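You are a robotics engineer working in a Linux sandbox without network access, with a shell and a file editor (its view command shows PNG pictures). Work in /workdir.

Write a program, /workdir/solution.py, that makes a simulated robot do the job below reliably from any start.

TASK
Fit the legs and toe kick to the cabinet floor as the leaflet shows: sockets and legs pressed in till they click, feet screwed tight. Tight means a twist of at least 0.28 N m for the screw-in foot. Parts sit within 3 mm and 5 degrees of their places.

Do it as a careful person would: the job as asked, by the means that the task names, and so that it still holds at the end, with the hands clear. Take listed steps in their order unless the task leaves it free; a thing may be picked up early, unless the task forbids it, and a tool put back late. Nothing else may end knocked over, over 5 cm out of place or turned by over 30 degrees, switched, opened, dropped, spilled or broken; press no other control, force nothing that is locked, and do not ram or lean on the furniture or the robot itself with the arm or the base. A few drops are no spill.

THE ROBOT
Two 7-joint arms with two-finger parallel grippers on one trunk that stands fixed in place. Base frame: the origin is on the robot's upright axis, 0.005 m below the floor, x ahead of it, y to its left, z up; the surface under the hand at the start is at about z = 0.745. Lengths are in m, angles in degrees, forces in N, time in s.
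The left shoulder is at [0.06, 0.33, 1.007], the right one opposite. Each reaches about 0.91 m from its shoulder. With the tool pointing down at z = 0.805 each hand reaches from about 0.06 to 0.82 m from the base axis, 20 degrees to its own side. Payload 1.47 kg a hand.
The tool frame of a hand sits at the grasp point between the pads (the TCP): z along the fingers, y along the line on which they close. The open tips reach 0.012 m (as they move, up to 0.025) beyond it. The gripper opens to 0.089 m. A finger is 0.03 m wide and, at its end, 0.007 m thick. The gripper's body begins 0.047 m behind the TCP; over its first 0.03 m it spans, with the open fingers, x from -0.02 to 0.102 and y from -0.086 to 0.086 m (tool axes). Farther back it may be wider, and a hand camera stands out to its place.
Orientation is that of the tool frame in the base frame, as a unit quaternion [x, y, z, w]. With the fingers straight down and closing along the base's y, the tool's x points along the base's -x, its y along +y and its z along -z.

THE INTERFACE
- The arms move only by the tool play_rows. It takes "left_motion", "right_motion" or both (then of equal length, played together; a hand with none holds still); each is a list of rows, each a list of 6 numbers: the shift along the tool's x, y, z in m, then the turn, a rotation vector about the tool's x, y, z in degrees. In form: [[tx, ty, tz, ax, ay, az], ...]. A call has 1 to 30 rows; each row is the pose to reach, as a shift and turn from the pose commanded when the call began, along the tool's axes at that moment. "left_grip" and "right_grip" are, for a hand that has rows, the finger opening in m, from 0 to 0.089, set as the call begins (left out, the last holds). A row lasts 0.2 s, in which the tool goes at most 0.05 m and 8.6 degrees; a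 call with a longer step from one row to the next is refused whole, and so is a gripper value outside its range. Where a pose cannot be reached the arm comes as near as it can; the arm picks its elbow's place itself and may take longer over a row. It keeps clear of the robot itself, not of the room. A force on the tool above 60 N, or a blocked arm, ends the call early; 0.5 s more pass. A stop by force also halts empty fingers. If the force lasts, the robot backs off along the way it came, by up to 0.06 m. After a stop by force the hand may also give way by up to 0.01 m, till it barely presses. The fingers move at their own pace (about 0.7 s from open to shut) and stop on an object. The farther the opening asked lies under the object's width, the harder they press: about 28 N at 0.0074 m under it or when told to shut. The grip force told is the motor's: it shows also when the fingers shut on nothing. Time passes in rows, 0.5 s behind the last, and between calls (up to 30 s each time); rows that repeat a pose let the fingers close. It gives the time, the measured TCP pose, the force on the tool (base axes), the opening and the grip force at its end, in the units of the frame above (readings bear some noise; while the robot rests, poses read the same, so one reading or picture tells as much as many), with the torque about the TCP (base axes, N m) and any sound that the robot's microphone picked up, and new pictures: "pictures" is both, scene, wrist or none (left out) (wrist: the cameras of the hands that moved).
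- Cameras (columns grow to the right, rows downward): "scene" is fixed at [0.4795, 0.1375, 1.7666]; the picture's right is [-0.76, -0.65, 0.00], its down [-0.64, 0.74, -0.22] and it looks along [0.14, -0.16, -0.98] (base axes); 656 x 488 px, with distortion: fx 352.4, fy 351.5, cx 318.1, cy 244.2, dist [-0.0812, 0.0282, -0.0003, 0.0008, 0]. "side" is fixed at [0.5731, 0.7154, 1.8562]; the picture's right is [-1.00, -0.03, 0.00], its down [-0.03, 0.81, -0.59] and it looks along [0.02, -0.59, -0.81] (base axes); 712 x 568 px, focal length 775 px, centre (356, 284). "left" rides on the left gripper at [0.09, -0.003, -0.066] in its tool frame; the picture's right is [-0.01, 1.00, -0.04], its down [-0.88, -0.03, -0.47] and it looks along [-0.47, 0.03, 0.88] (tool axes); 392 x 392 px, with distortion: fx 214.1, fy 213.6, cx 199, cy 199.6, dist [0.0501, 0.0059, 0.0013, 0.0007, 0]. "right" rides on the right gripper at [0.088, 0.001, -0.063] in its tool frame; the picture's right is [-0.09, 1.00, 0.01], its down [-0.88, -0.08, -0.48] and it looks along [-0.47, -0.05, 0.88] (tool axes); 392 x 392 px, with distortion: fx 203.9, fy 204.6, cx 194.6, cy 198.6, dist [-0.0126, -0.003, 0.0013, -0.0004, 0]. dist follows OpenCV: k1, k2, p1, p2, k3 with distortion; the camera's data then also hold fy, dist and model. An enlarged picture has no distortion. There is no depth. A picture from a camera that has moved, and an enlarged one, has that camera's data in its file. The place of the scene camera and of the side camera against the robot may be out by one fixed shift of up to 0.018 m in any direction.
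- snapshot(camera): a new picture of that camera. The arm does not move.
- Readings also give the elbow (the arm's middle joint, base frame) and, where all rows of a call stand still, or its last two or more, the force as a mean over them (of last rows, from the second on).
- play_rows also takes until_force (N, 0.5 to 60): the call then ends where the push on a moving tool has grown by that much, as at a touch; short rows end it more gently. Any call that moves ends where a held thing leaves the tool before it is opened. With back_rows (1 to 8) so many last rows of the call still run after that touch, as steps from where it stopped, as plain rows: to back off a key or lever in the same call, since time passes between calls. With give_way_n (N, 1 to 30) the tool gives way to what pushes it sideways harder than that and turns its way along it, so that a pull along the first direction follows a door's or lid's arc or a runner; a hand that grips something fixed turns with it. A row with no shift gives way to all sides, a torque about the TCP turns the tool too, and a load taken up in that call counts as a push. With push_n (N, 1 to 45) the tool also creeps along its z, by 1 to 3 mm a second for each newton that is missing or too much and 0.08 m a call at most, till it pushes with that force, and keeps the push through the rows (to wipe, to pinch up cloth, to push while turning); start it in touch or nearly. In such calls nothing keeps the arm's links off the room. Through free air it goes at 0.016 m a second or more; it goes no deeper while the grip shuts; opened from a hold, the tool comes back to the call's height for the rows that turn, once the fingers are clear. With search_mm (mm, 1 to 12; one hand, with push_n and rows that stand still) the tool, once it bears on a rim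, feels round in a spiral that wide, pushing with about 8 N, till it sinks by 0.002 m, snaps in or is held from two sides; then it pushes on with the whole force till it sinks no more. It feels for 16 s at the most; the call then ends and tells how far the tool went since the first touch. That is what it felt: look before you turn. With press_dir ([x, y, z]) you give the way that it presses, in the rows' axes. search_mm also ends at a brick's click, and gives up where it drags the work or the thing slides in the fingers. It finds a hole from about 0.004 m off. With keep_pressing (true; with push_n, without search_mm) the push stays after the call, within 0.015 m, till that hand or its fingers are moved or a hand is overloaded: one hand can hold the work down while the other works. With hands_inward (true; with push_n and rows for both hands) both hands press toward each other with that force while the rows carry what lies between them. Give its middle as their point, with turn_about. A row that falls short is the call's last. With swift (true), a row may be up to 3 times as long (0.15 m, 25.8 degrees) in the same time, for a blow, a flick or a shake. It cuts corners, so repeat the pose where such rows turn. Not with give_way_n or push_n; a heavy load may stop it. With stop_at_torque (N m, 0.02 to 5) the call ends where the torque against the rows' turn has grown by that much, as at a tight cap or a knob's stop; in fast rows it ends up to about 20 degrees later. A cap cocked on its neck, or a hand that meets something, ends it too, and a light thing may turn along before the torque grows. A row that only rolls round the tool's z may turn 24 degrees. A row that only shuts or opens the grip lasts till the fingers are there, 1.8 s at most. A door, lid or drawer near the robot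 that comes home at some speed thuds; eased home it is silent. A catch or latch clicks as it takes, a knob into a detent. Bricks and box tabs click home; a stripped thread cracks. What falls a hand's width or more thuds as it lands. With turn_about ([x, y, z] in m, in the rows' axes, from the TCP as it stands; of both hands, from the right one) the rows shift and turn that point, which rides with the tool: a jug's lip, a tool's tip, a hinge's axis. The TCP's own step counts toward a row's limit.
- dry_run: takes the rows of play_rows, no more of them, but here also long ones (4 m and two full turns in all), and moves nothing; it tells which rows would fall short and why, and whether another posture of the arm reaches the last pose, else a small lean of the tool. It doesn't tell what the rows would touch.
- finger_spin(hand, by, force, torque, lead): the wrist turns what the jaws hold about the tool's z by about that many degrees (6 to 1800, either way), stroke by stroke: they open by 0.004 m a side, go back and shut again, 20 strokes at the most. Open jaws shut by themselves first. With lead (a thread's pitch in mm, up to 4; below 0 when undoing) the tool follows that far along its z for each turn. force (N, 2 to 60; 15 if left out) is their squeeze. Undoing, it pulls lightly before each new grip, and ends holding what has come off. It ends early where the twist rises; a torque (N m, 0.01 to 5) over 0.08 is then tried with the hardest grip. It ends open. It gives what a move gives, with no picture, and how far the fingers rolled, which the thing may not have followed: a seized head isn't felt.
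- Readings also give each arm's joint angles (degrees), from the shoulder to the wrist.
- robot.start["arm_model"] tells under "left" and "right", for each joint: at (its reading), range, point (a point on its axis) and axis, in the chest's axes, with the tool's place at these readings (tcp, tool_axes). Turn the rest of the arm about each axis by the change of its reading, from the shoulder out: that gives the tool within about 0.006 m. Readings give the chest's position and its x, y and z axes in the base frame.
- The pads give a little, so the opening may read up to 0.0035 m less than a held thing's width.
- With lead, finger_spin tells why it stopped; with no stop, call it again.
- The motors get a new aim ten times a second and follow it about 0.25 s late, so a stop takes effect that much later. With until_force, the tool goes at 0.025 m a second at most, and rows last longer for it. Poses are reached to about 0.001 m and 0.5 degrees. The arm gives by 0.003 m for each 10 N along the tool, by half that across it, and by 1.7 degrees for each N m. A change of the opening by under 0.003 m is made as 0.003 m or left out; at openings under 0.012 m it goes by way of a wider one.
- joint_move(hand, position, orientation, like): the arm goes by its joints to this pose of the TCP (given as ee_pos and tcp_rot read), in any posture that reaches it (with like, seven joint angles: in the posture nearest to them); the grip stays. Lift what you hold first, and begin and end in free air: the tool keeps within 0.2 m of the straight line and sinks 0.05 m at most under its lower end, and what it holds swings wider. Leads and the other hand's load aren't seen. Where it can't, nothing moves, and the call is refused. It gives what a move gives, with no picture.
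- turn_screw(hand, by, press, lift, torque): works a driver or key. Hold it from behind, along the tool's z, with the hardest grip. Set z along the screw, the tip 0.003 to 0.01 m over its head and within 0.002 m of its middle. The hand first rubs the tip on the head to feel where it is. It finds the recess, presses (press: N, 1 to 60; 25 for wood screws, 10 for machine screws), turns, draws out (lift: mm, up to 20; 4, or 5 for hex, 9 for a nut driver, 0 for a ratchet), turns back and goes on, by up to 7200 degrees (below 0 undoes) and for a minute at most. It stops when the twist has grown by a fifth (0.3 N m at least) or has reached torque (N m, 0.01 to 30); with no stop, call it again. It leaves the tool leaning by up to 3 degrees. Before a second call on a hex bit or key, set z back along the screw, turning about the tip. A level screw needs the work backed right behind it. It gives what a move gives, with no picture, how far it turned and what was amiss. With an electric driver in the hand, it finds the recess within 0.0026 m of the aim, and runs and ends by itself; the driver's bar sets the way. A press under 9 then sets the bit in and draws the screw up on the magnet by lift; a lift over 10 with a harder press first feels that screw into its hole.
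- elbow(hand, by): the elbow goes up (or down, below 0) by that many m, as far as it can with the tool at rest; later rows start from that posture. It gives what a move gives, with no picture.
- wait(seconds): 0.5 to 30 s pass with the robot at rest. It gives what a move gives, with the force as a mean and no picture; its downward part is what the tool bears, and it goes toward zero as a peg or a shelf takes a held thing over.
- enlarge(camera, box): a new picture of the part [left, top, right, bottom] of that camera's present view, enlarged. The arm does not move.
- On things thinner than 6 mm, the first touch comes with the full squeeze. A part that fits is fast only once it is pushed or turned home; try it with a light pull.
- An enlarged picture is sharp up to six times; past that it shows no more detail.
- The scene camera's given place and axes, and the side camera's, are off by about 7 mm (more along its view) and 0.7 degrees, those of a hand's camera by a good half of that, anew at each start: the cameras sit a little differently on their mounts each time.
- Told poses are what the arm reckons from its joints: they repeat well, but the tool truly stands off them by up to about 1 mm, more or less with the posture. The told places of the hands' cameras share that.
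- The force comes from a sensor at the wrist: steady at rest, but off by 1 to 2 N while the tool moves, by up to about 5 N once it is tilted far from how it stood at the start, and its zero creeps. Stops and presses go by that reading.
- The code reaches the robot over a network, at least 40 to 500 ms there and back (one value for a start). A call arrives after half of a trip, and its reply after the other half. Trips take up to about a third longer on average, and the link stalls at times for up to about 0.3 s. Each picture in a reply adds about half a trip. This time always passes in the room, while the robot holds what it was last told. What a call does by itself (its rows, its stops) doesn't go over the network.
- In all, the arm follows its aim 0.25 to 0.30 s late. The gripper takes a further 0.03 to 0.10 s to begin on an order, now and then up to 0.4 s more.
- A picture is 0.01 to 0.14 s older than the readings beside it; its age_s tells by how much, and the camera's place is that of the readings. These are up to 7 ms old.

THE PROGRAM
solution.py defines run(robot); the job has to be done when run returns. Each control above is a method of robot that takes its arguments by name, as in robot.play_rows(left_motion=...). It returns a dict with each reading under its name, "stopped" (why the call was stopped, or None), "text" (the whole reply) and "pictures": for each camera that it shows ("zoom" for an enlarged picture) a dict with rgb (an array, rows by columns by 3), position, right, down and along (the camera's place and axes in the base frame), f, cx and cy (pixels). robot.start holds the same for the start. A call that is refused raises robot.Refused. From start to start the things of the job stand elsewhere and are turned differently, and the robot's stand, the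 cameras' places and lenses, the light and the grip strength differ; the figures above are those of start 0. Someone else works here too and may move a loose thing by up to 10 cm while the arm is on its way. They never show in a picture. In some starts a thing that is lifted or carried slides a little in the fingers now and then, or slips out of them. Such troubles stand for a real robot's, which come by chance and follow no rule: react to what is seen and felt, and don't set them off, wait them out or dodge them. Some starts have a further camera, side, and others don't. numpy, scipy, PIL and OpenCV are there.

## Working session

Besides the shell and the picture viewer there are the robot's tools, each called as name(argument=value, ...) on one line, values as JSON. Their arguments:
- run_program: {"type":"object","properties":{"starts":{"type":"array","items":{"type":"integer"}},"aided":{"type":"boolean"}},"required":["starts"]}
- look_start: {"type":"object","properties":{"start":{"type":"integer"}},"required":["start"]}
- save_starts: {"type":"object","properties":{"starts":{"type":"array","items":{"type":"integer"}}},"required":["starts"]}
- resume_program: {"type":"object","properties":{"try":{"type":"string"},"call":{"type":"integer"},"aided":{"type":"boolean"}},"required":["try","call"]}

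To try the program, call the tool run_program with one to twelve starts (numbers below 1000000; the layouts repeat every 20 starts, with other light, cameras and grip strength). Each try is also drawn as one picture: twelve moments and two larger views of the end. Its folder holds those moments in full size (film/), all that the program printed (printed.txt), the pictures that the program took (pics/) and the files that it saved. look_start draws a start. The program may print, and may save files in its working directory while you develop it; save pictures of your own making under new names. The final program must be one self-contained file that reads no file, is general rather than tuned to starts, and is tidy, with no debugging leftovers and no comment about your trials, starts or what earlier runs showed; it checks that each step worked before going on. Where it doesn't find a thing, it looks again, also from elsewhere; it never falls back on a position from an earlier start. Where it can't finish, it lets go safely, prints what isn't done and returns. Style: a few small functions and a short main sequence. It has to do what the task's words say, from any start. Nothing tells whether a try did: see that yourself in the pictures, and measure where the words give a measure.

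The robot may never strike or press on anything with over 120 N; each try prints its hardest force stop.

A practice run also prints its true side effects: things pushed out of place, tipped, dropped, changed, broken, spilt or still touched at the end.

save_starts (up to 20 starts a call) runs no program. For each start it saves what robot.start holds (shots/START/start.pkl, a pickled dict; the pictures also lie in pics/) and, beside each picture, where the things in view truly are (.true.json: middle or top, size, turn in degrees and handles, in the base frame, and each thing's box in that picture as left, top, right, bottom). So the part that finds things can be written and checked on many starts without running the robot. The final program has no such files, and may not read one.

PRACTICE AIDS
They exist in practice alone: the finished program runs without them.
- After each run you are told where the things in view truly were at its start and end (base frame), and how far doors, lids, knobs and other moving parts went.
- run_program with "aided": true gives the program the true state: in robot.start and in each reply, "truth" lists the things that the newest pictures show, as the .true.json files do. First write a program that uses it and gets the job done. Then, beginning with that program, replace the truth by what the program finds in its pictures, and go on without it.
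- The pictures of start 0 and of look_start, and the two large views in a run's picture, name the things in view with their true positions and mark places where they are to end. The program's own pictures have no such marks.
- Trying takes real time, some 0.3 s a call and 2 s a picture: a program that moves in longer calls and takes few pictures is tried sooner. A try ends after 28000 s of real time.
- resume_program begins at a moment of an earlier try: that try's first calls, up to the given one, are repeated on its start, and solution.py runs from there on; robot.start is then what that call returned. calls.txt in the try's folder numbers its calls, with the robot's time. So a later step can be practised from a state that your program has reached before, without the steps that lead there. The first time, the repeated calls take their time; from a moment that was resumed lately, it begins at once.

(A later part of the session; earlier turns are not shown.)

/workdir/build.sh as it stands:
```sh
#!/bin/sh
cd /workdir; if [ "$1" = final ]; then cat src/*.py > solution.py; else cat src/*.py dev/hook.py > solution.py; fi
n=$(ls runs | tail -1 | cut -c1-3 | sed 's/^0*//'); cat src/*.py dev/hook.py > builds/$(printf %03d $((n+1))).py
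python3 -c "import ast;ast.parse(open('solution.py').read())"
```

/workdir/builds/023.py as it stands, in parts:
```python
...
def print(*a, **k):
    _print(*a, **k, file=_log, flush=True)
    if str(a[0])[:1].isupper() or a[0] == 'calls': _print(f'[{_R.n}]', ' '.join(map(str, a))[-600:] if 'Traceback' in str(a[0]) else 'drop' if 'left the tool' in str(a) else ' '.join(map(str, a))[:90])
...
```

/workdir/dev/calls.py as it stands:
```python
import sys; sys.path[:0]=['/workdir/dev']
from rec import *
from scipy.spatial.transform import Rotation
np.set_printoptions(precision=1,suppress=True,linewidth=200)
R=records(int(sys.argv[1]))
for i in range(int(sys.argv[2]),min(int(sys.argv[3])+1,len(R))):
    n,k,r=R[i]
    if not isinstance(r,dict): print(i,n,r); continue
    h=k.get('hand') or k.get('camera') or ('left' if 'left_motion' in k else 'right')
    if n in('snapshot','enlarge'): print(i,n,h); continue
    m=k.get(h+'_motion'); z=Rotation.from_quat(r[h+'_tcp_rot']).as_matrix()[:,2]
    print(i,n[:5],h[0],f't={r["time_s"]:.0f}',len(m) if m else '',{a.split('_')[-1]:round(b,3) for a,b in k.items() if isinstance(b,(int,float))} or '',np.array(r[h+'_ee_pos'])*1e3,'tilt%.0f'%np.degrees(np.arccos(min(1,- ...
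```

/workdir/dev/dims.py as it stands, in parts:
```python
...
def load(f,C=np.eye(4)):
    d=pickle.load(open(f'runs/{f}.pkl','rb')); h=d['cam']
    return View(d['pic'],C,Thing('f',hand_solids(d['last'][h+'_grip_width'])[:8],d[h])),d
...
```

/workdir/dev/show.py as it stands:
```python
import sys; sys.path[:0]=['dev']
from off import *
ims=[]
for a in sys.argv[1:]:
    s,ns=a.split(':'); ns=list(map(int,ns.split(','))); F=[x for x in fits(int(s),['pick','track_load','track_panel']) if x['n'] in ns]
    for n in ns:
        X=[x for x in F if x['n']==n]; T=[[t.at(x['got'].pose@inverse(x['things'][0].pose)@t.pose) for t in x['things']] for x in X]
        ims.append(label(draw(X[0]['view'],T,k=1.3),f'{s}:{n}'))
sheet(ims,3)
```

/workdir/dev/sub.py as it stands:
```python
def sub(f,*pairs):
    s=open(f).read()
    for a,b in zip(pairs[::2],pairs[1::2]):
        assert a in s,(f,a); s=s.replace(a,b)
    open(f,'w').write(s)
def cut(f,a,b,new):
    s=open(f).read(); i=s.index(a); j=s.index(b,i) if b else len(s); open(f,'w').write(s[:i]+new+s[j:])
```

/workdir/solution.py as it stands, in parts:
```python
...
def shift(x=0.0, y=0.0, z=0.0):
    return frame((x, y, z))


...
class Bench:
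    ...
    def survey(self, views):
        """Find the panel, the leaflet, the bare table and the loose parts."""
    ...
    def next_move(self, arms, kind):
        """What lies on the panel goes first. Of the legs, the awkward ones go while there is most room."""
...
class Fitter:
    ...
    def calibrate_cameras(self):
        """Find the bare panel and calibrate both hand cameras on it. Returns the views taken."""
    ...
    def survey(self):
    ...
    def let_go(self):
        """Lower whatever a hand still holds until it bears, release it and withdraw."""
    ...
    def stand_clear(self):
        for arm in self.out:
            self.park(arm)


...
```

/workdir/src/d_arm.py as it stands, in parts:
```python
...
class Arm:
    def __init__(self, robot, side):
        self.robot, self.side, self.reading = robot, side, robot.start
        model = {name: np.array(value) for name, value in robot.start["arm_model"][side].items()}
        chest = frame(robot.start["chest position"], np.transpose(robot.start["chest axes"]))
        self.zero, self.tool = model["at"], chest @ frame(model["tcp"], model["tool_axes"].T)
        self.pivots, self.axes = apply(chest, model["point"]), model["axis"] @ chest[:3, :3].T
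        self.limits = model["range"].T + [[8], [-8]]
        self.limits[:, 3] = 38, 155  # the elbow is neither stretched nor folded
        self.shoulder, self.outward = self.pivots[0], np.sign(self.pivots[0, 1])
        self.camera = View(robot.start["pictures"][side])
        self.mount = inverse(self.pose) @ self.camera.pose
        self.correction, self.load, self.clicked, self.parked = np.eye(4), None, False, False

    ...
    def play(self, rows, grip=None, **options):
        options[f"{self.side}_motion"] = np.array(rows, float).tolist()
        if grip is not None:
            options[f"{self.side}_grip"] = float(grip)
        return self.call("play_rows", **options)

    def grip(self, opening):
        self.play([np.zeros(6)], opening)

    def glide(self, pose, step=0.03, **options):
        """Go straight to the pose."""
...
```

```bash
cd /workdir; python3 dev/calls.py 41 534 570 j | cut -c1-200;  python3 dev/calls.py 41 600 634 j | cut -c1-200
```

```text
534 joint l t=1060   [ 486.6 -355.3  838. ] tilt52 F [-0.1 -0.1  0.2] w48.3   [ 67  65  -2  53 -61  45  94]
535 snapshot left
536 play_ l t=1062 2  [ 484.8 -355.2  817.8] tilt52 F [-0.2 -0.2  0.3] w48.3   [ 67  67  -3  53 -61  44  95]
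537 play_ l t=1064 12 {'force': 6} [ 485.  -356.1  794.4] tilt52 F [-0.6  0.1  1.2] w48.3  nd): the force on the tool changed by as much [ 68  70  -4  50 -61  44  96]
538 play_ l t=1066 2  [ 485.4 -356.   794.4] tilt52 F [-0.3 -0.9  3.3] w48.1   [ 68  70  -4  51 -62  44  97]
539 play_ l t=1066 1  [ 485.  -355.4  796.5] tilt52 F [-0.3 -0.2  0.3] w48.3   [ 67  69  -3  51 -61  44  96]
540 play_ l t=1068 4 {'force': 6} [ 485.3 -359.6  796.2] tilt52 F [-0.3 -0.1  0. ] w48.3   [ 68  71  -3  48 -61  44  95]
541 play_ l t=1069 6 {'force': 6} [ 485.2 -360.1  794.4] tilt52 F [-0.7  0.   0.8] w48.3  nd): the force on the tool changed by as much [ 68  71  -4  48 -61  45  95]
542 play_ l t=1070 2  [ 485.1 -359.9  794.4] tilt52 F [-0.3 -1.1  3.1] w48.1   [ 68  71  -4  48 -61  44  96]
543 play_ l t=1071 1  [ 485.4 -359.5  796.4] tilt52 F [-0.3 -0.4  0.6] w48.3   [ 68  71  -3  48 -60  44  95]
544 play_ l t=1073 4 {'force': 6} [ 484.3 -364.2  796.4] tilt52 F [-0.4  0.   0.4] w48.3   [ 68  72  -3  46 -60  45  94]
545 play_ l t=1075 6 {'force': 6} [ 483.7 -364.7  781.5] tilt52 F [-0.1 -2.4  4.3] w48.1   [ 68  75  -4  44 -60  45  95]
546 play_ l t=1076 1  [ 483.7 -364.8  781.5] tilt52 F [-0.7 -1.4  3.9] w48.1   [ 68  75  -4  44 -60  45  95]
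547 play_ l t=1077 1 {'grip': 0.0} [ 484.4 -363.7  782.3] tilt52 F [-0.9  1.4  5.9] w35.6   [ 68  74  -4  44 -60  45  95]
548 play_ l t=1078 2  [ 484.1 -362.8  807.2] tilt52 F [-0.2 -0.2 -0.4] w35.6   [ 68  71  -3  48 -60  46  94]
549 play_ l t=1080 4  [ 484.1 -363.   886.9] tilt52 F [-0.2 -0.1 -0.1] w35.6   [ 68  63  -2  50 -57  50  88]
550 joint l t=1084   [434.5 -39.9 903.7] tilt38 F [-0.5 -0.3 -0.1] w35.6   [ 57  28   2  93 -33  82 -48]
551 snapshot left
552 play_ l t=1086 2  [434.2 -39.2 898.8] tilt37 F [-0.2 -0.1 -0.1] w35.6   [ 56  28   2  94 -33  81 -48]
553 play_ l t=1091 23 {'force': 4} [434.8 -40.6 856.4] tilt38 F [ 0.6 -0.1  0.4] w35.6  and): the force on the tool changed by as muc [ 56  32   2  95 -34  77 -44]
554 play_ l t=1093 3  [435.1 -41.2 907.8] tilt38 F [-0.4 -0.1 -0.2] w35.6   [ 56  28   3  93 -34  82 -48]
555 joint l t=1097   [ 486.6 -355.5  905.9] tilt52 F [-0.2  0.2 -0.3] w35.6   [ 67  59  -1  54 -58  49  88]
556 play_ l t=1098 4  [ 485.2 -355.8  822.7] tilt53 F [-0.6 -0.2 -0.3] w35.6   [ 68  66  -4  53 -61  44  95]
557 play_ l t=1102 16 {'force': 4} [ 485.7 -356.7  786.3] tilt53 F [-0.8 -1.8 -0.4] w35.6  and): the force on the tool changed by as muc [ 68  71  -5  49 -61  43  97]
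558 play_ l t=1103 1 {'grip': 0.048} [ 486.1 -355.6  787.4] tilt53 F [ 0.1 -0.7  0.7] w47.5   [ 68  71  -5  50 -61  43  97]
559 play_ l t=1104 3  [ 485.3 -355.7  832.1] tilt53 F [-0.2  0.   0.3] w47.5   [ 68  65  -4  53 -60  45  94]
560 play_ l t=1105 1 {'grip': 0.06} [ 485.4 -355.8  832.2] tilt53 F [-0.3  0.1  0.1] w60.8   [ 68  65  -4  53 -60  45  94]
561 play_ l t=1108 4  [ 486.  -356.   892.9] tilt53 F [-0.1 -0.1  0.2] w60.8   [ 68  60  -3  54 -58  48  89]
562 play_ l t=1109 1 {'grip': 0.089} [ 486.  -355.9  892.8] tilt53 F [-0.1 -0.1  0.3] w88.8   [ 68  60  -3  54 -58  48  89]
563 joint l t=1110   [ 707.1   93.3 1004.8] tilt38 F [-0.2  0.2  0.2] w88.8   [ 33  30  -5  79 -37  58  59]
564 joint l t=1113   [ 560.   462.3 1059.3] tilt19 F [-0.3  0.2  0.3] w88.8   [ -2   1  -6 104 -19  69  31]
565 joint l t=1115   [ 301.2  560.  1057.2] tilt0 F [-0.2  0.2  0.5] w88.8   [-43 -29  -1 129   0  80   2]
566 joint r t=1118   [ 513.3 -410.3 1038. ] tilt14 F [-0.4 -0.8  0.8] w0.0   [-10 -14   0 124   0  56   0]
567 joint r t=1119   [ 580.5  -80.4 1010.3] tilt28 F [-0.6 -0.7  0.8] w0.0   [ 18   2   7 119   0  32  -1]
568 snapshot right
569 joint r t=1121   [ 571.6 -316.1 1010.3] tilt28 F [-0.8 -0.8  0.3] w0.0   [  6 -11  -4 132   0  30  -1]
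570 snapshot right
600 joint r t=1198   [ 299.4 -560.1 1056.7] tilt0 F [-0.2 -0.9  0.8] w0.0   [-43 -29  -1 129   0  80   2]
601 joint l t=1200   [ 569.6  458.5 1052.7] tilt20 F [-0.2  0.   0.3] w48.3   [-12   4   6 101 -20  71  33]
602 joint l t=1202   [713.5  79.7 976.5] tilt38 F [-0.2  0.1  0.4] w48.3   [ 31  36  -1  74 -40  62  63]
603 joint l t=1203   [ 483.4 -356.7  837.2] tilt52 F [-0.2 -0.6 -0.1] w48.3   [ 68  69   0  46 -60  52  93]
604 snapshot left
605 play_ l t=1205 2  [ 483.4 -356.   818. ] tilt52 F [-0.3 -0.1  0.3] w48.3   [ 67  69  -1  48 -61  50  96]
606 play_ l t=1208 12 {'force': 6} [ 483.7 -356.6  781.4] tilt52 F [ 0.2 -1.5  4.3] w48.3   [ 68  76  -2  42 -61  50  96]
607 play_ l t=1209 1  [ 483.7 -356.5  781.4] tilt52 F [ 0.4 -2.2  3.2] w48.1   [ 68  75  -2  42 -61  50  96]
608 play_ l t=1210 1 {'grip': 0.0} [ 483.9 -355.2  782. ] tilt52 F [-0.1  1.   4.8] w34.0   [ 68  75  -2  43 -61  50  97]
609 play_ l t=1211 2  [ 483.1 -355.3  808.4] tilt52 F [-0.3 -0.3 -0.4] w34.0   [ 68  71  -1  46 -60  50  96]
610 play_ l t=1213 3  [ 483.4 -355.5  847.3] tilt52 F [-0.3 -0.5 -0.3] w34.0   [ 68  67  -1  48 -59  52  93]
611 joint l t=1215   [ 488.  -217.   887.9] tilt43 F [-0.4 -0.3 -0.1] w34.0   [ 63  41   0  81 -52  56  17]
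612 joint l t=1218   [430.9 -29.9 903.3] tilt38 F [-0.4 -0.4 -0.3] w33.5   [ 56  14   3 116 -46  60 -63]
613 snapshot left
614 play_ l t=1219 2  [430.9 -29.2 896.6] tilt37 F [-0.4 -0.2 -0.1] w33.5   [ 55  14   2 116 -46  59 -62]
615 play_ l t=1224 22 {'force': 4} [430.5 -30.  867.2] tilt38 F [-0.8  0.   1.1] w33.5  and): the force on the tool changed by as muc [ 55  17   2 117 -48  56 -59]
616 play_ l t=1225 3  [434.6 -35.8 881.7] tilt38 F [-0.2 -0.2 -0.3] w33.5   [ 55  17   3 115 -47  58 -61]
617 snapshot left
618 play_ l t=1227 3  [432.9 -38.1 872.2] tilt38 F [-0.2 -0.1 -0.1] w33.5   [ 55  18   3 115 -48  58 -60]
619 play_ l t=1228 2  [433.  -37.9 868.8] tilt38 F [-0.1 -0.1 -0.2] w33.5   [ 55  19   3 115 -48  57 -60]
620 play_ l t=1231 14 {'force': 11} [433.5 -37.7 845.8] tilt38 F [-0.1  2.7  6.6] w33.5   [ 55  21   2 116 -49  55 -57]
621 play_ l t=1233 1 {'grip': 0.048} [433.4 -37.7 845.9] tilt38 F [-0.2 -0.3  0.5] w48.1   [ 55  21   2 116 -49  55 -56]
622 play_ l t=1234 3  [433.2 -38.7 888. ] tilt37 F [-0.2 -0.2  0.2] w48.1   [ 55  17   4 114 -46  59 -62]
623 play_ l t=1236 1 {'grip': 0.0} [433.4 -37.7 888.1] tilt37 F [-0.4  0.   0.2] w0.0   [ 55  17   4 114 -46  59 -62]
624 play_ l t=1237 2  [433.4 -38.  906.3] tilt37 F [-0.4  0.1  0.2] w0.0   [ 54  15   4 114 -45  61 -63]
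625 joint l t=1239   [450.2 -28.4 911.2] tilt0 F [-0.2  0.   0.3] w0.0   [  40   14    3  108   -1   57 -105]
626 snapshot left
627 play_ l t=1240 3  [451.3 -26.  872.9] tilt1 F [-1.5  1.4 11.9] w0.0 snap  [  40   17    3  112   -2   51 -104]
628 play_ l t=1242 2  [451.3 -26.3 872.9] tilt0 F [-5.1  6.9 24.8] w0.0   [  40   17    3  111   -2   51 -104]
629 play_ l t=1244 1 {'grip': 0.013} [451.2 -26.3 874.1] tilt0 F [ 0.6 -0.9  2.6] w12.7   [  40   17    3  111   -2   51 -104]
630 play_ l t=1245 4  [449.1 -25.8 917.4] tilt1 F [-0.1  0.3  0.2] w12.7   [  39   14    4  108   -1   59 -105]
631 play_ l t=1246 1 {'grip': 0.089} [449.2 -26.  917.1] tilt1 F [-0.2 -0.1  0. ] w88.3   [  39   14    4  108   -1   58 -105]
632 joint l t=1248   [ 500.   327.1 1005. ] tilt1 F [-0.1 -0.1  0.4] w88.3   [ -1  -7   2 118   0  69 -53]
633 joint l t=1250   [ 299.8  559.6 1057.2] tilt0 F [-0.1 -0.1  0.1] w88.3   [-43 -29   0 129   0  80   2]
634 joint r t=1252   [ 473.7 -378.9 1028.9] tilt14 F [-0.4 -0.8  0.8] w0.0   [ -7 -22   0 133   0  56   0]
```

```bash
cd /workdir; rm -f v/a.png; grep -n "" runs/023_start41/log.txt | sed -n '/\[529/,/\[665/p' | grep -v "bore\|find_open" | cut -c1-260 | head -50; python3 dev/rec.py 41 530 632 6 0.6
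```

```text
207:[529 t=1047] left leg [ 0.5175 -0.3623] -> 0 tilts 52 38
208:   535 pick 0.66 0.4 0.7 -0.0 0.0 -0.0 0.2
209:   down 0 16.9
210:   side -0.04352328283641741 [-0.3 -0.9  3.3]
211:   down 0 16.9
212:   side -0.031656289016150745 [-0.3 -1.1  3.1]
213:   down 0 4.0
214:   551 track_panel 0.89 -0.7 -0.2 0.0 0.0 0.0 -0.0
215:   551 track_panel 0.89 -0.7 -0.2 0.0 0.0 0.0 0.0
216:   gauge -7.5 [ 0.6 -0.1  0.4]
217:Setback: the seat is not where it was
218:   589 track_panel 0.89 -0.0 0.2 0.0 0.0 0.0 0.0
219:   589 track_panel 0.89 -0.0 0.2 0.0 0.0 0.0 0.0
220:   589 track_panel 0.89 0.1 -1.3 0.0 0.0 0.0 0.0
221:   589 track_panel 0.89 0.1 -1.3 0.0 0.0 0.0 0.0
228:[597] survey s=1.0253 [0.3581 0.0107 0.7558] f0(294,-202,5) f0(299,-294,5) f0(384,-197,5) f0(389,-290,5) l0(456,-194,4) l90(516,-361,0) l90(583,-185,-1) t0(590,50,22)
229:[597 t=1191] left leg [ 0.5156 -0.3607] -> 0 tilts 52 38
230:   604 pick 0.71 -0.1 0.7 -0.0 -0.0 -0.0 -0.0
231:   down 0 3.6
232:   613 track_panel 0.86 -0.2 -0.1 0.0 0.0 0.0 0.0
233:   613 track_panel 0.86 -0.2 -0.1 0.0 0.0 0.0 0.1
234:   gauge 4.4 [-0.8  0.   1.1]
235:   617 track_load 0.53 2.1 0.3 -0.0 0.0 -0.0 0.9
236:   617 track_panel 0.80 -0.1 -0.3 0.0 0.0 0.0 -0.0
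237:   617 track_panel 0.80 -0.1 -0.3 0.0 0.0 0.0 -0.0
238:   gap leg 0 [0.2 0.3 2.7]
239:   626 track_panel 0.59 -0.3 -0.0 0.0 0.0 0.0 -0.0
240:   626 track_panel 0.59 -0.3 -0.0 0.0 0.0 0.0 -0.0
241:   heard 627 snap
242:Setback: a pose is out of reach
243:   657 track_panel 0.34 -1.3 -1.1 0.0 0.0 0.0 -0.0
244:   657 track_panel 0.42 -1.6 5.3 0.0 0.0 0.0 -0.2
245:   657 track_panel 0.42 -2.0 3.5 0.0 0.0 0.0 -0.2
246:   657 track_panel 0.42 -2.0 3.6 0.0 0.0 0.0 -0.2
253:[665] survey s=1.0253 [0.356  0.0155 0.758 ] f0(294,-201,4) f0(300,-305,17) f0(384,-197,4) f0(389,-289,5) l0(456,-193,2) l41(449,-27,35) l90(583,-186,-2) t0(590,50,21)
```

```bash
cd /workdir; for s in 44 46; do echo == $s; sed -n '/\[35[0-9] t/,/\[5[5-9][0-9] t/p' runs/023_start$s/log.txt | grep -v "track_\|find_open\|gauge\|   gap\|heard" | sed 's/ f[0-9]*([-0-9,]*)//g' | cut -c1-200; done; echo == 45;  sed -n '/\[237 t/,/\[440 t/p' runs/023_start45/log.txt | grep -v "track_\|find_open\|bore\|gauge\|   gap\|heard" | sed 's/ f[0-9]*([-0-9,]*)//g' | cut -c1-200; grep "\[166\]" runs/023_start45/log.txt
```

```text
== 44
[350 t=636] right leg [ 0.5108 -0.3518] -> 0 tilts 0 0
   353 pick 0.78 -0.8 0.1 -0.1 0.0 0.0 2.5
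   down 0 0.0
   chaos leg [ 0.5332 -0.2145  0.8207] 51
Setback: left the tool
   bore 0.035
   bore 0.282
[397] survey s=0.9655 [ 0.4092 -0.0262  0.741 ] l90(486,-364,21) l90(613,-426,0) t0(607,12,20)
[397 t=735] right leg [ 0.6132 -0.4262] -> None tilts 0 0
   400 pick 0.17 3.3 5.8 0.0 -0.0 0.0 -0.7
Setback: the leg is not where it was
   bore 0.302
   bore 0.034
[433] survey s=0.9655 [ 0.4089 -0.0261  0.741 ] l90(486,-364,21) l90(552,-502,0) t0(607,12,20)
[433 t=827] right leg [ 0.5522 -0.502 ] -> None tilts 15 15
   436 pick 0.79 -0.1 0.5 -0.0 -0.0 0.0 -0.4
   down 0 0.3
   chaos leg [ 0.5592 -0.3769  0.8758] 125
Setback: left the tool
   bore 0.034
[475] survey s=0.9655 [ 0.409  -0.0264  0.741 ] l90(486,-364,21) t0(607,12,20)
[475 t=930] right leg [ 0.4862 -0.3636] -> 2 tilts 47 45
   479 pick 0.85 0.8 0.3 -0.2 -0.0 -0.0 -0.1
   down 0 1.1
Setback: no leg found that can be brought to a free seat
   bore 0.014
[536] survey s=0.9655 [ 0.4092 -0.0295  0.741 ] l90(754,-653,0) t0(607,12,20)
[536 t=1045] right leg [ 0.7543 -0.653 ] -> None tilts 30 0
   541 pick 0.84 -0.2 1.4 -0.1 -0.0 0.0 0.0
   down 0 0.4
[551 t=1082] right leg [ 0.649 -0.306] -> 0 tilts 52 38
== 46
[359 t=649] right leg [ 0.7936 -0.3396] -> None tilts 15 0
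   365 pick 0.89 0.2 0.6 -0.1 0.0 -0.0 0.3
   down 0 -0.2
   chaos leg [ 0.7459 -0.2413  0.9028] 134
Setback: left the tool
   bore 0.245
   bore 0.123
   bore 0.15
   bore 0.291
[411] survey s=1.0554 [ 0.4711 -0.0431  0.7568] l90(516,-436,-0) l90(616,-425,4) l90(747,-203,13) l90(796,-234,-2) t0(691,3,23)
[411 t=772] right leg [ 0.7469 -0.2026] -> None tilts 30 0
   416 pick 0.42 3.6 -2.8 -0.0 0.0 -0.0 -1.3
   down 0 -0.3
Setback: the leg is not properly in the hand
   bore 0.252
   bore 0.104
OUT OF REACH 454
OUT OF REACH 455
Setback: a pose is out of reach
OUT OF REACH 457
   bore 0.237
   bore 0.106
   bore 0.075
[493] survey s=1.0554 [ 0.4712 -0.0431  0.7568] l90(516,-436,-0) l90(615,-426,0) l90(767,-206,-0) t0(691,4,23)
[493 t=966] right leg [ 0.767  -0.2062] -> None tilts 15 15
   496 pick 0.77 0.8 -0.2 -0.1 -0.0 0.0 1.3
   down 0 1.1
[507 t=1001] right leg [ 0.555  -0.0328] -> 1 tilts 52 38
   513 pick 0.80 0.8 0.7 -0.1 0.0 -0.0 0.6
   down 0 0.5
[537 t=1052] right leg [ 0.5162 -0.4358] -> 3 tilts 45 45
   540 pick 0.78 -0.1 -0.1 -0.0 0.0 0.0 -0.3
   down 0 0.7
[565 t=1100] right leg [ 0.6151 -0.4264] -> 2 tilts 54 38
== 45
[237 t=465] left socket [0.5296 0.1227] -> 3 tilts 30 15
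   240 pick 0.21 -0.3 -3.6 -0.1 -0.7 0.4 18.2
Setback: the socket is not where it was
[282] survey s=1.0260 [ 0.4865 -0.0258  0.7399] l0(640,-338,-0) l0(662,-415,-6) l90(560,-464,-1) l90(802,-248,-0) s25(502,145,-1) t0(743,-4,22)
[282 t=564] left socket [0.5023 0.1453] -> 3 tilts 25 0
   288 pick 0.59 0.3 0.7 0.0 -2.3 -1.1 -0.1
   down 0 17.6
   side -0.05951980770729308 [-1.6  2.3  4.6]
   down 0 15.5
   side -0.06439386928455998 [0.3 2.4 4.3]
   down 0 13.6
   side -0.13478015298490664 [-1.6  2.6  4.9]
   down 0 11.2
   side -0.06950497365711258 [-0.9  3.   5. ]
   down 0 9.4
   side -0.14169133911859794 [-1.7  2.   4.6]
   down 0 7.3
Setback: stopped in row 1 (left hand): the held thing left the tool; the commanded pose is now the measured one
[354] survey s=1.0260 [ 0.4865 -0.0269  0.7399] l0(640,-337,2) l0(662,-415,-1) l90(560,-464,-1) l90(802,-248,0) s25(508,133,-1) t0(743,-4,22)
[354 t=700] right socket [0.5077 0.1328] -> 3 tilts 10 15
   358 pick 0.83 0.0 -0.2 0.0 -0.8 -0.4 0.3
   down 0 0.4
[385 t=754] right leg [ 0.8017 -0.2476] -> None tilts 21 15
   391 pick 0.16 -4.5 -10.4 0.0 0.0 -0.0 -3.1
Setback: the leg is not where it was
[427] survey s=1.0260 [ 0.4853 -0.0278  0.7399] l0(640,-338,3) l0(662,-415,-1) l90(560,-465,-1) l90(811,-315,-2) t0(743,-4,22)
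[427 t=866] right leg [ 0.8105 -0.315 ] -> None tilts 15 0
   430 pick 0.92 -0.2 1.4 0.2 -0.0 -0.0 -0.2
   down 0 -0.2
[440 t=914] right leg [ 0.5672 -0.0219] -> 1 tilts 52 38
[166] survey s=1.0260 [ 0.4897 -0.0275  0.7399] f0(475,-252,4) f0(478,-345,5) f0(565,-248,5) f0(569,-341,5) l0(640,-337,3) l0(662,-415,-3) l90(560,-464,-1) l90(802,-248,-0) s0(476,325,12) s0(568,337,12) s0(581,231,12) s21(530,123,3) t0(743,-4,23)
```

```bash
cd /workdir; rm -f v/a.png; python3 dev/show.py 44:400 45:240,391 46:416; cat dev/tr.py; python3 dev/tr.py 44 "cabinet leg" 396 432 474 503 535 | cut -c1-300 | head -30
```

```text
import sys; sys.path[:0]=['/workdir/dev']
from rec import *
# usage: tr.py START namepart CALL [CALL..] -> truth (mm, tilt) of things with that name at those calls
R=records(int(sys.argv[1]))
for i in map(int,sys.argv[3:]):
    T=next(r['truth'] for _,_,r in R[i::-1] if isinstance(r,dict) and r.get('truth'))
    print(i,*['(%.0f %.0f %.0f t%d y%d)'%(*np.array(t['centre'])*1e3,t['tilt'],t['yaw']) for t in T if sys.argv[2] in t['name'] and 'board' not in t['name'].replace(sys.argv[2],'')])
396 (333 -111 791 t0 y35) (487 -363 769 t89 y-68) (622 -430 748 t90 y-28) (449 -110 791 t0 y28) (860 -161 864 t0 y-99)
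432 (333 -111 791 t0 y35) (487 -363 769 t89 y-68) (553 -502 748 t90 y-102) (449 -110 791 t0 y28) (860 -161 864 t0 y-99)
474 (333 -111 791 t0 y35) (487 -363 769 t89 y-68) (755 -652 748 t90 y-63) (449 -110 791 t0 y28) (860 -161 864 t0 y-99)
503 (333 -111 791 t0 y35) (331 59 791 t0 y31) (755 -652 748 t90 y-63) (449 -110 791 t0 y28)
535 (333 -111 791 t0 y35) (331 59 791 t0 y31) (755 -652 748 t90 y-63) (449 -110 791 t0 y28)
```

View /workdir/v/a.png

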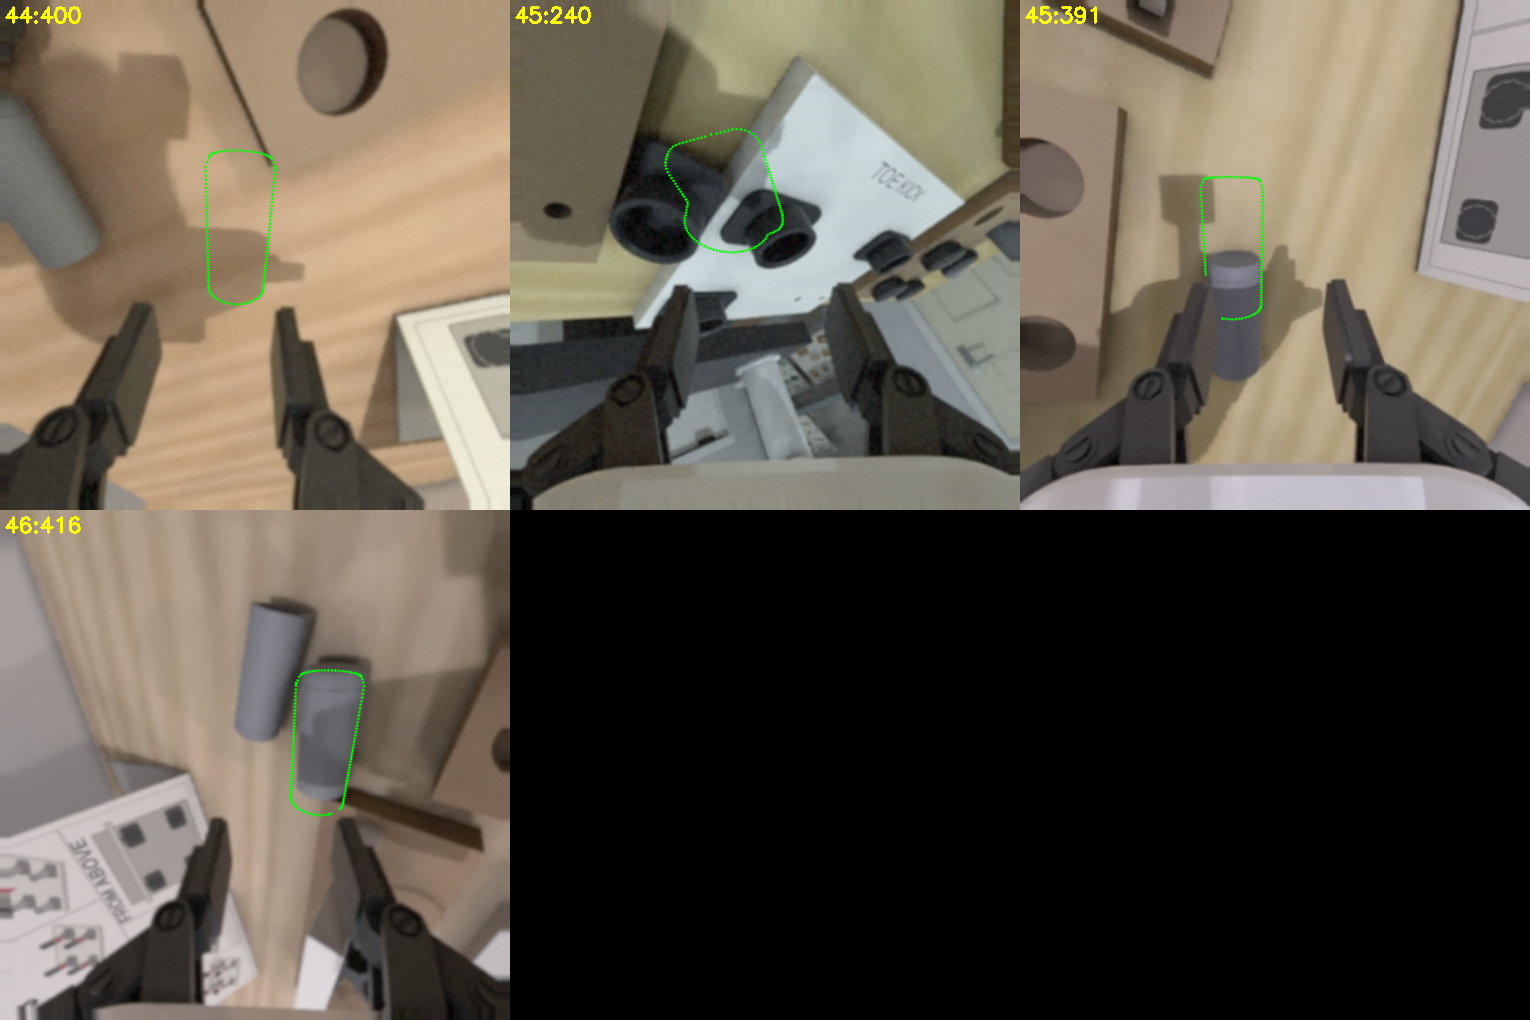

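```bash
cd /workdir; python3 - <<'E'
import sys,pickle; sys.path[:0]=['dev']
import numpy as np
S=pickle.load(open('shots/0/start.pkl','rb'))
for h in 'left','right': print(S['arm_model'][h]['range'], np.round(S['arm_model'][h]['axis'][0],2))
E
python3 dev/drops.py 17 18 19 20 2>&1 | cut -c1-200 | head -30; cat dev/t4.py; cat dev/t2.py; cat dev/cache.py
```

```text
[[-175.0, 175.0], [-116.0, 118.0], [-175.0, 175.0], [-3.0, 181.0], [-175.0, 175.0], [-95.0, 178.0], [-175.0, 175.0]] [ 0.  0. -1.]
[[-175.0, 175.0], [-116.0, 118.0], [-175.0, 175.0], [-3.0, 181.0], [-175.0, 175.0], [-95.0, 178.0], [-175.0, 175.0]] [0. 0. 1.]
017_start22 173 call+2 play leg hand [  0.   0. 129.] part [32. -5.  0.] 90 -> 90
018_start0 93 call+2 join socket hand [-125. -121.   27.] part [-115. -113.    7.] 0 -> 0
018_start0 202 call+1 play leg hand [ 0.  1. 30.] part [-9.  3.  0.] 90 -> 90
019_start22 267 call+1 play leg hand [-1. -0. 30.] part [-16.   7.   0.] 90 -> 90
019_start26 183 call+2 play leg hand [ -0.   0. 109.] part [-14. -26.   0.] 90 -> 90
019_start28 162 call+2 play leg hand [  0.   1. 129.] part [-49. -22.   0.] 90 -> 90
019_start28 210 call+2 play leg hand [ -1.  -0. 122.] part [-61. -14.   0.] 90 -> 90
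020_start22 127 call+4 join socket hand [  72. -418.   48.] part [  71. -421.    6.] 0 -> 0
020_start22 206 call+4 join socket hand [-138. -397.   48.] part [-136. -397.    6.] 0 -> 0
020_start38 164 call+2 play leg hand [  0.  -0. 181.] part [ 65. 100.   0.] 90 -> 90
020_start38 380 call+1 play foot hand [-0. -0. 30.] part [1. 1. 0.] 0 -> 0
from off import *
def world(s,rng):
    T=truth(s); g=lambda n:[t for t in T if t['name']==n]; p=g('cabinet floor panel')[0]; sc=p['size'][0]/0.2666
    B=Bench(shift(*p['centre'][:2],p['foot_top_z'][1])@turn(z=p['yaw']),sc)
    for n,k in(('leg socket','socket'),('cabinet leg','leg'),('toe kick','toe kick'),('screw-in foot','foot')):
        for t in g(n):
            yaw=t['yaw']+(rng.uniform(0,360) if k in('leg','foot') else 0); m=model(k,sc,turn(z=yaw)@turn(x=t['tilt'])); P=m.points; c=(P.max(0)+P.min(0))/2
            if k=='toe kick': c=apply(m.pose,np.array([0,0.0132,0.042])*sc)
            B.loose.append(squared_up(m.at(shift(*(t['centre']-c))@m.pose)))
    B.free=np.array([(.78,-.42),(.72,.42)])
    class R: start=pickle.load(open(f'shots/{s}/start.pkl','rb'))
    return B,[Arm(R,h) for h in('left','right')]
if __name__=='__main__':
  for s in range(int(sys.argv[1]),int(sys.argv[2])):
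    B,arms=world(s,np.random.default_rng(s)); t0=time.time(); out=[]; n=0
    while B.unfinished() and n<22:
        kind=B.unfinished()[0][0]; n+=1
        try: pick,place,seat=B.next_move(arms,kind)
        except Setback: out.append('FAIL-'+kind); B.seated[B.unfinished()[0]]=0; B.fast=set(B.seated); continue
        B.loose.remove(pick.part); a,b=(angle(o.tool[:3,2],-UP) for o in(pick,place))
        out.append(f"{kind[0]}{pick.arm.side[0].upper()}{'~' if seat is None else seat}"+(f"({a:.0f},{b:.0f};{pick.cost+place.cost:.0f})" if a+b>3 else ''))
        if seat is None: B.loose.append(place.part)
        else: B.seated[kind,seat]=0; B.fast=set(B.seated)
        for x in arms: x.parked=x is not pick.arm
    print(s,*out,round(time.time()-t0),'s',flush=True)
from cache import *
N={'leg socket':'socket','cabinet leg':'leg','screw-in foot':'foot','toe kick':'toe kick'}
ROOM=0
def judge(s,V,B,T):
    t0=time.time(); B.survey(V); sh={id(p):x for p,x in B.found}; out=[]; ims=[]; T=[dict(t) for t in T if t['name'] in N]; low=1
    for p in B.loose:
        x=max(x for q,x in B.found if length(q.middle-p.middle)<1e-6); t=min(T,key=lambda t:length(t['centre']-p.middle)); d=length((t['centre']-p.middle)[:2])
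        if N[t['name']]==p.kind and d<(0.033 if p.kind=='toe kick' else 0.013) and abs(p.tilt-t['tilt'])<6: t['f']=1; low=min(low,x)
        else: out.append(f'FALSE {p.kind}{p.tilt:.0f} {x:.2f}'); ims+=[label(crop(v,[p],size=170),s) for v in (best_views(V,p.middle)*4)[:4]]
    for t in T:
        c=np.array(t['centre'])
        if 'f' not in t and not any(f.distance(c[None])[0]<(0.03 if f.kind=='toe kick' else 1e-6) and f.kind==N[t['name']] for f in B.fitted):
            p,x=min(B.found,key=lambda f:length(f[0].middle-c)); out.append(f"MISS {N[t['name']]}{t['tilt']} {c} near {p.kind}{p.tilt:.0f} {length(p.middle-c)*1e3:.0f}mm {x:.2f}"); ims+=[label(crop(v,[p],size=170,at=c),s) for v in (best_views(V,c)*4)[:4]]
    print(s,len(B.loose),'of',len(B.found),'low %.2f'%low,'rejected %.2f'%max([x for p,x in B.found if min(length(p.middle-q.middle) for q in B.loose)>0.03]+[0]),*out,round(time.time()-t0),'s',flush=True); return ims
if __name__=='__main__':
    ims=[]
    for s in map(int,sys.argv[2:]):
        V,p,sc=first_survey(s); ims+=judge(s,V,Bench(p.pose,sc),truth(s if s<60 else s%20))
    if ims: sheet(ims,8,f'v/{sys.argv[1]}.png')
"""first_survey(s): views (calibrated), panel, scale of the first survey of the latest run of this start; uses the current src"""
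from off import *
import os
def first_survey(s):
    d=os.path.dirname(sorted(glob.glob(f'/workdir/runs/*_start{s}/rec.pkl'))[-1]); old=int(os.path.basename(d)[:3])<17; f=d+'/cal2.pkl'
    if not os.path.exists(f):
        V=shots(s); i,g=next((i,g) for i in range(6) if (g:=find_panel(V[i],0.763))); a,b,c=(0,9,17) if old else (i+1,i+10,i+19); S=[V[a:b],V[b:c]]
        P,sc,C=calibrate(S,*g); pickle.dump((P,sc,{x[0].side:c for x,c in zip(S,C)},a,c),open(f,'wb'))
    P,sc,C,a,c=pickle.load(open(f,'rb')); V=shots(s,C)
    return V[a:c],model('panel',sc,P),sc
```

```bash
cd /workdir; python3 - <<'E'
import sys; sys.path[:0]=['dev']
from sub import *
sub('src/d_arm.py','''neither stretched nor folded
''','''neither stretched nor folded
        self.limits[1, 0] = 70  # the upper arm stays off the chest
''')
E
cat > dev/kickdrop.py <<'E'

def _run(robot):
    f = Fitter(robot); rng = np.random.default_rng(int(abs(robot.start['right_ee_pos'][0]) * 1e4))
    f.let_go(); views = f.calibrate_cameras(); f.surveys += 1; f.bench.survey(views); b = f.bench
    pick, place, seat = b.next_move(f.arms, 'toe kick'); arm = pick.arm
    f.pick(arm, pick.tool, pick.part); print('Weight', arm['ft_force'], arm['moment'])
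    h = rng.uniform(-0.02, 0.11); arm.glide(shift(z=min(max(h, 0), 0.08)) @ arm.pose)
    if h > 0.08: arm.glide(shift(*(place.tool - pick.tool)[:2, 3] * rng.uniform(0.1, 0.6)) @ arm.pose)
    print('Height', h + 0.03)
    arm.grip(arm.opening + 0.004); arm.play(np.zeros((3, 6)), until_force=30); arm.play(np.zeros((1, 6)), 0, until_force=30)
    f.let_go(); sum(map(f.look_around, f.arms), []); f.stand_clear()
E
./build.sh; cat dev/kickdrop.py >> solution.py; cd dev; cd ..; (python3 dev/t4.py 0 10 > /tmp/a.txt 2>&1 &  python3 dev/t4.py 10 20 > /tmp/b.txt 2>&1; wait; cat /tmp/a.txt /tmp/b.txt | cut -c1-260 | head -30)
```

```text
0 sL3 sL2 sL1 sL0 lR~(15,15;157) lR1(52,38;190) lR0 lR2 lR3 tR0(30,30;139) fR1 fR0 fR3 fR2 33 s
1 sL2 sL0 sR3(15,15;123) sR1(25,0;164) lR1(52,38;202) lR0(60,30;198) lR2(45,45;218) lR3 tR0 fR0 fR1(15,15;70) fL2 fL3 21 s
2 sR0 sR2 sR1 sL3 lR1(47,45;311) lL3(45,45;277) lR0(47,45;281) lR2(45,45;204) tR0 fR1 fR3(15,15;81) fL2(15,15;109) fL0(24,30;132) 21 s
3 sL0 sL2 sL1 sR3 lR~ lR3(52,38;187) lR1(47,45;242) lR0 lR2 tR0 fR1 fR3 fL0 fL2(15,15;92) 34 s
4 sL0 sR2 sL1 sR3(15,15;117) lR~ lR3(52,38;187) lR1(52,38;191) lR0(52,38;197) lR2 tR0 fR1 fR3(15,15;75) fR0 fR2(15,15;80) 34 s
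5 sL0 sL2 sL1 sL3 lR~(15,15;188) lL2(52,38;204) lR3(52,38;204) lR1 lR0 tR0(30,30;140) fR1 fR3 fR2 fR0 35 s
6 sL0 sL2 sL1 sL3 lR~(15,0;207) lR1(52,38;198) lR~(15,15;157) lR0(52,38;195) lR3(54,38;230) lR2(60,30;195) tR0(15,15;86) fR1 fR3 fR2 fR0 48 s
7 sL1 sL3 sL0 sL2 lR3(61,30;273) lR2 lR1 lR0 tL0(15,15;105) fL2 fL3 fL0 fR1 22 s
8 sL0 sL2 sL1 sL3 lR1(52,38;210) lR3(45,45;197) lR0 lR2 tR0 fR1 fR3 fL0 fL2 22 s
9 sL0 sL2 sL1 sL3(33,0;159) lR1(45,45;257) lR3(52,38;188) lR0 lR2 tR0 fR1 fR3(15,15;69) fR2(15,15;73) fR0(39,15;127) 21 s
10 sL2 sL0 sL1 sL3 lR~(15,15;153) lR1(52,38;191) lR3(45,45;211) lR0 lR2 tR0 fR1 fR3 fR2(15,15;74) fR0(15,15;73) 32 s
11 sL0 sL2 sL1 sL3(15,15;92) lL1(47,45;289) lR3(52,38;201) lR0 lR2 tL0 fL1 fL3 fL0 fR2 23 s
12 sL0 sL1 sL3 sL2(30,30;165) lL~(15,15;166) lL0(52,38;188) lL3(47,45;274) lR1(45,45;218) lR2 tR0 fR1 fR3 fL0 fL2(15,15;88) 31 s
13 sL0 sL1 sL3 sL2(15,15;99) lR~(21,15;283) lL0(52,38;204) lR1(45,45;224) lR3 lR2 tL0 fL1 fL3 fL0 fR2 34 s
14 sL0 sL2 sL3(15,15;80) sR1(38,30;244) lR~(15,15;169) lR3(52,38;188) lR~(15,15;172) lR1(52,38;192) lR2(45,45;210) lR0 tL0 fL3 fL1 fL0 fR2 55 s
15 sL0 sL2 sR1 sR3(15,15;99) lR~(15,0;184) lR3(52,38;186) lR~(15,15;142) lR1(52,38;190) lR0(52,38;194) lR2 tR0 fR1 fR3(15,15;62) fL0 fL2 49 s
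16 sL0 sL2 sL3 sL1 lR~(15,15;182) lL2(52,38;203) lR1 lR3 lR0(15,15;77) tL0 fL3 fL1 fL2 fR0(15,15;92) 30 s
17 sL0 sL1 sL3 sL2(35,15;190) lR~ lR1(52,38;202) lR3(54,38;275) lR0 lR2 tL0 fL1 fL3 fL0 fR2 30 s
18 sL0 sL2 sR1 sR3(15,15;105) lR~(15,15;143) lR1(52,38;191) lR0 lR2 lR3(15,15;72) tR0 fR1 fR3(15,15;86) fR0 fL2(15,15;107) 32 s
19 sL3 sL1 sL2 sL0(25,0;147) lR~(21,15;199) lR2(52,38;194) lR0(45,45;193) lR1(52,38;198) lR3(52,38;202) tR0 fR2 fR0 fL3 fL1(15,15;94) 30 s
```

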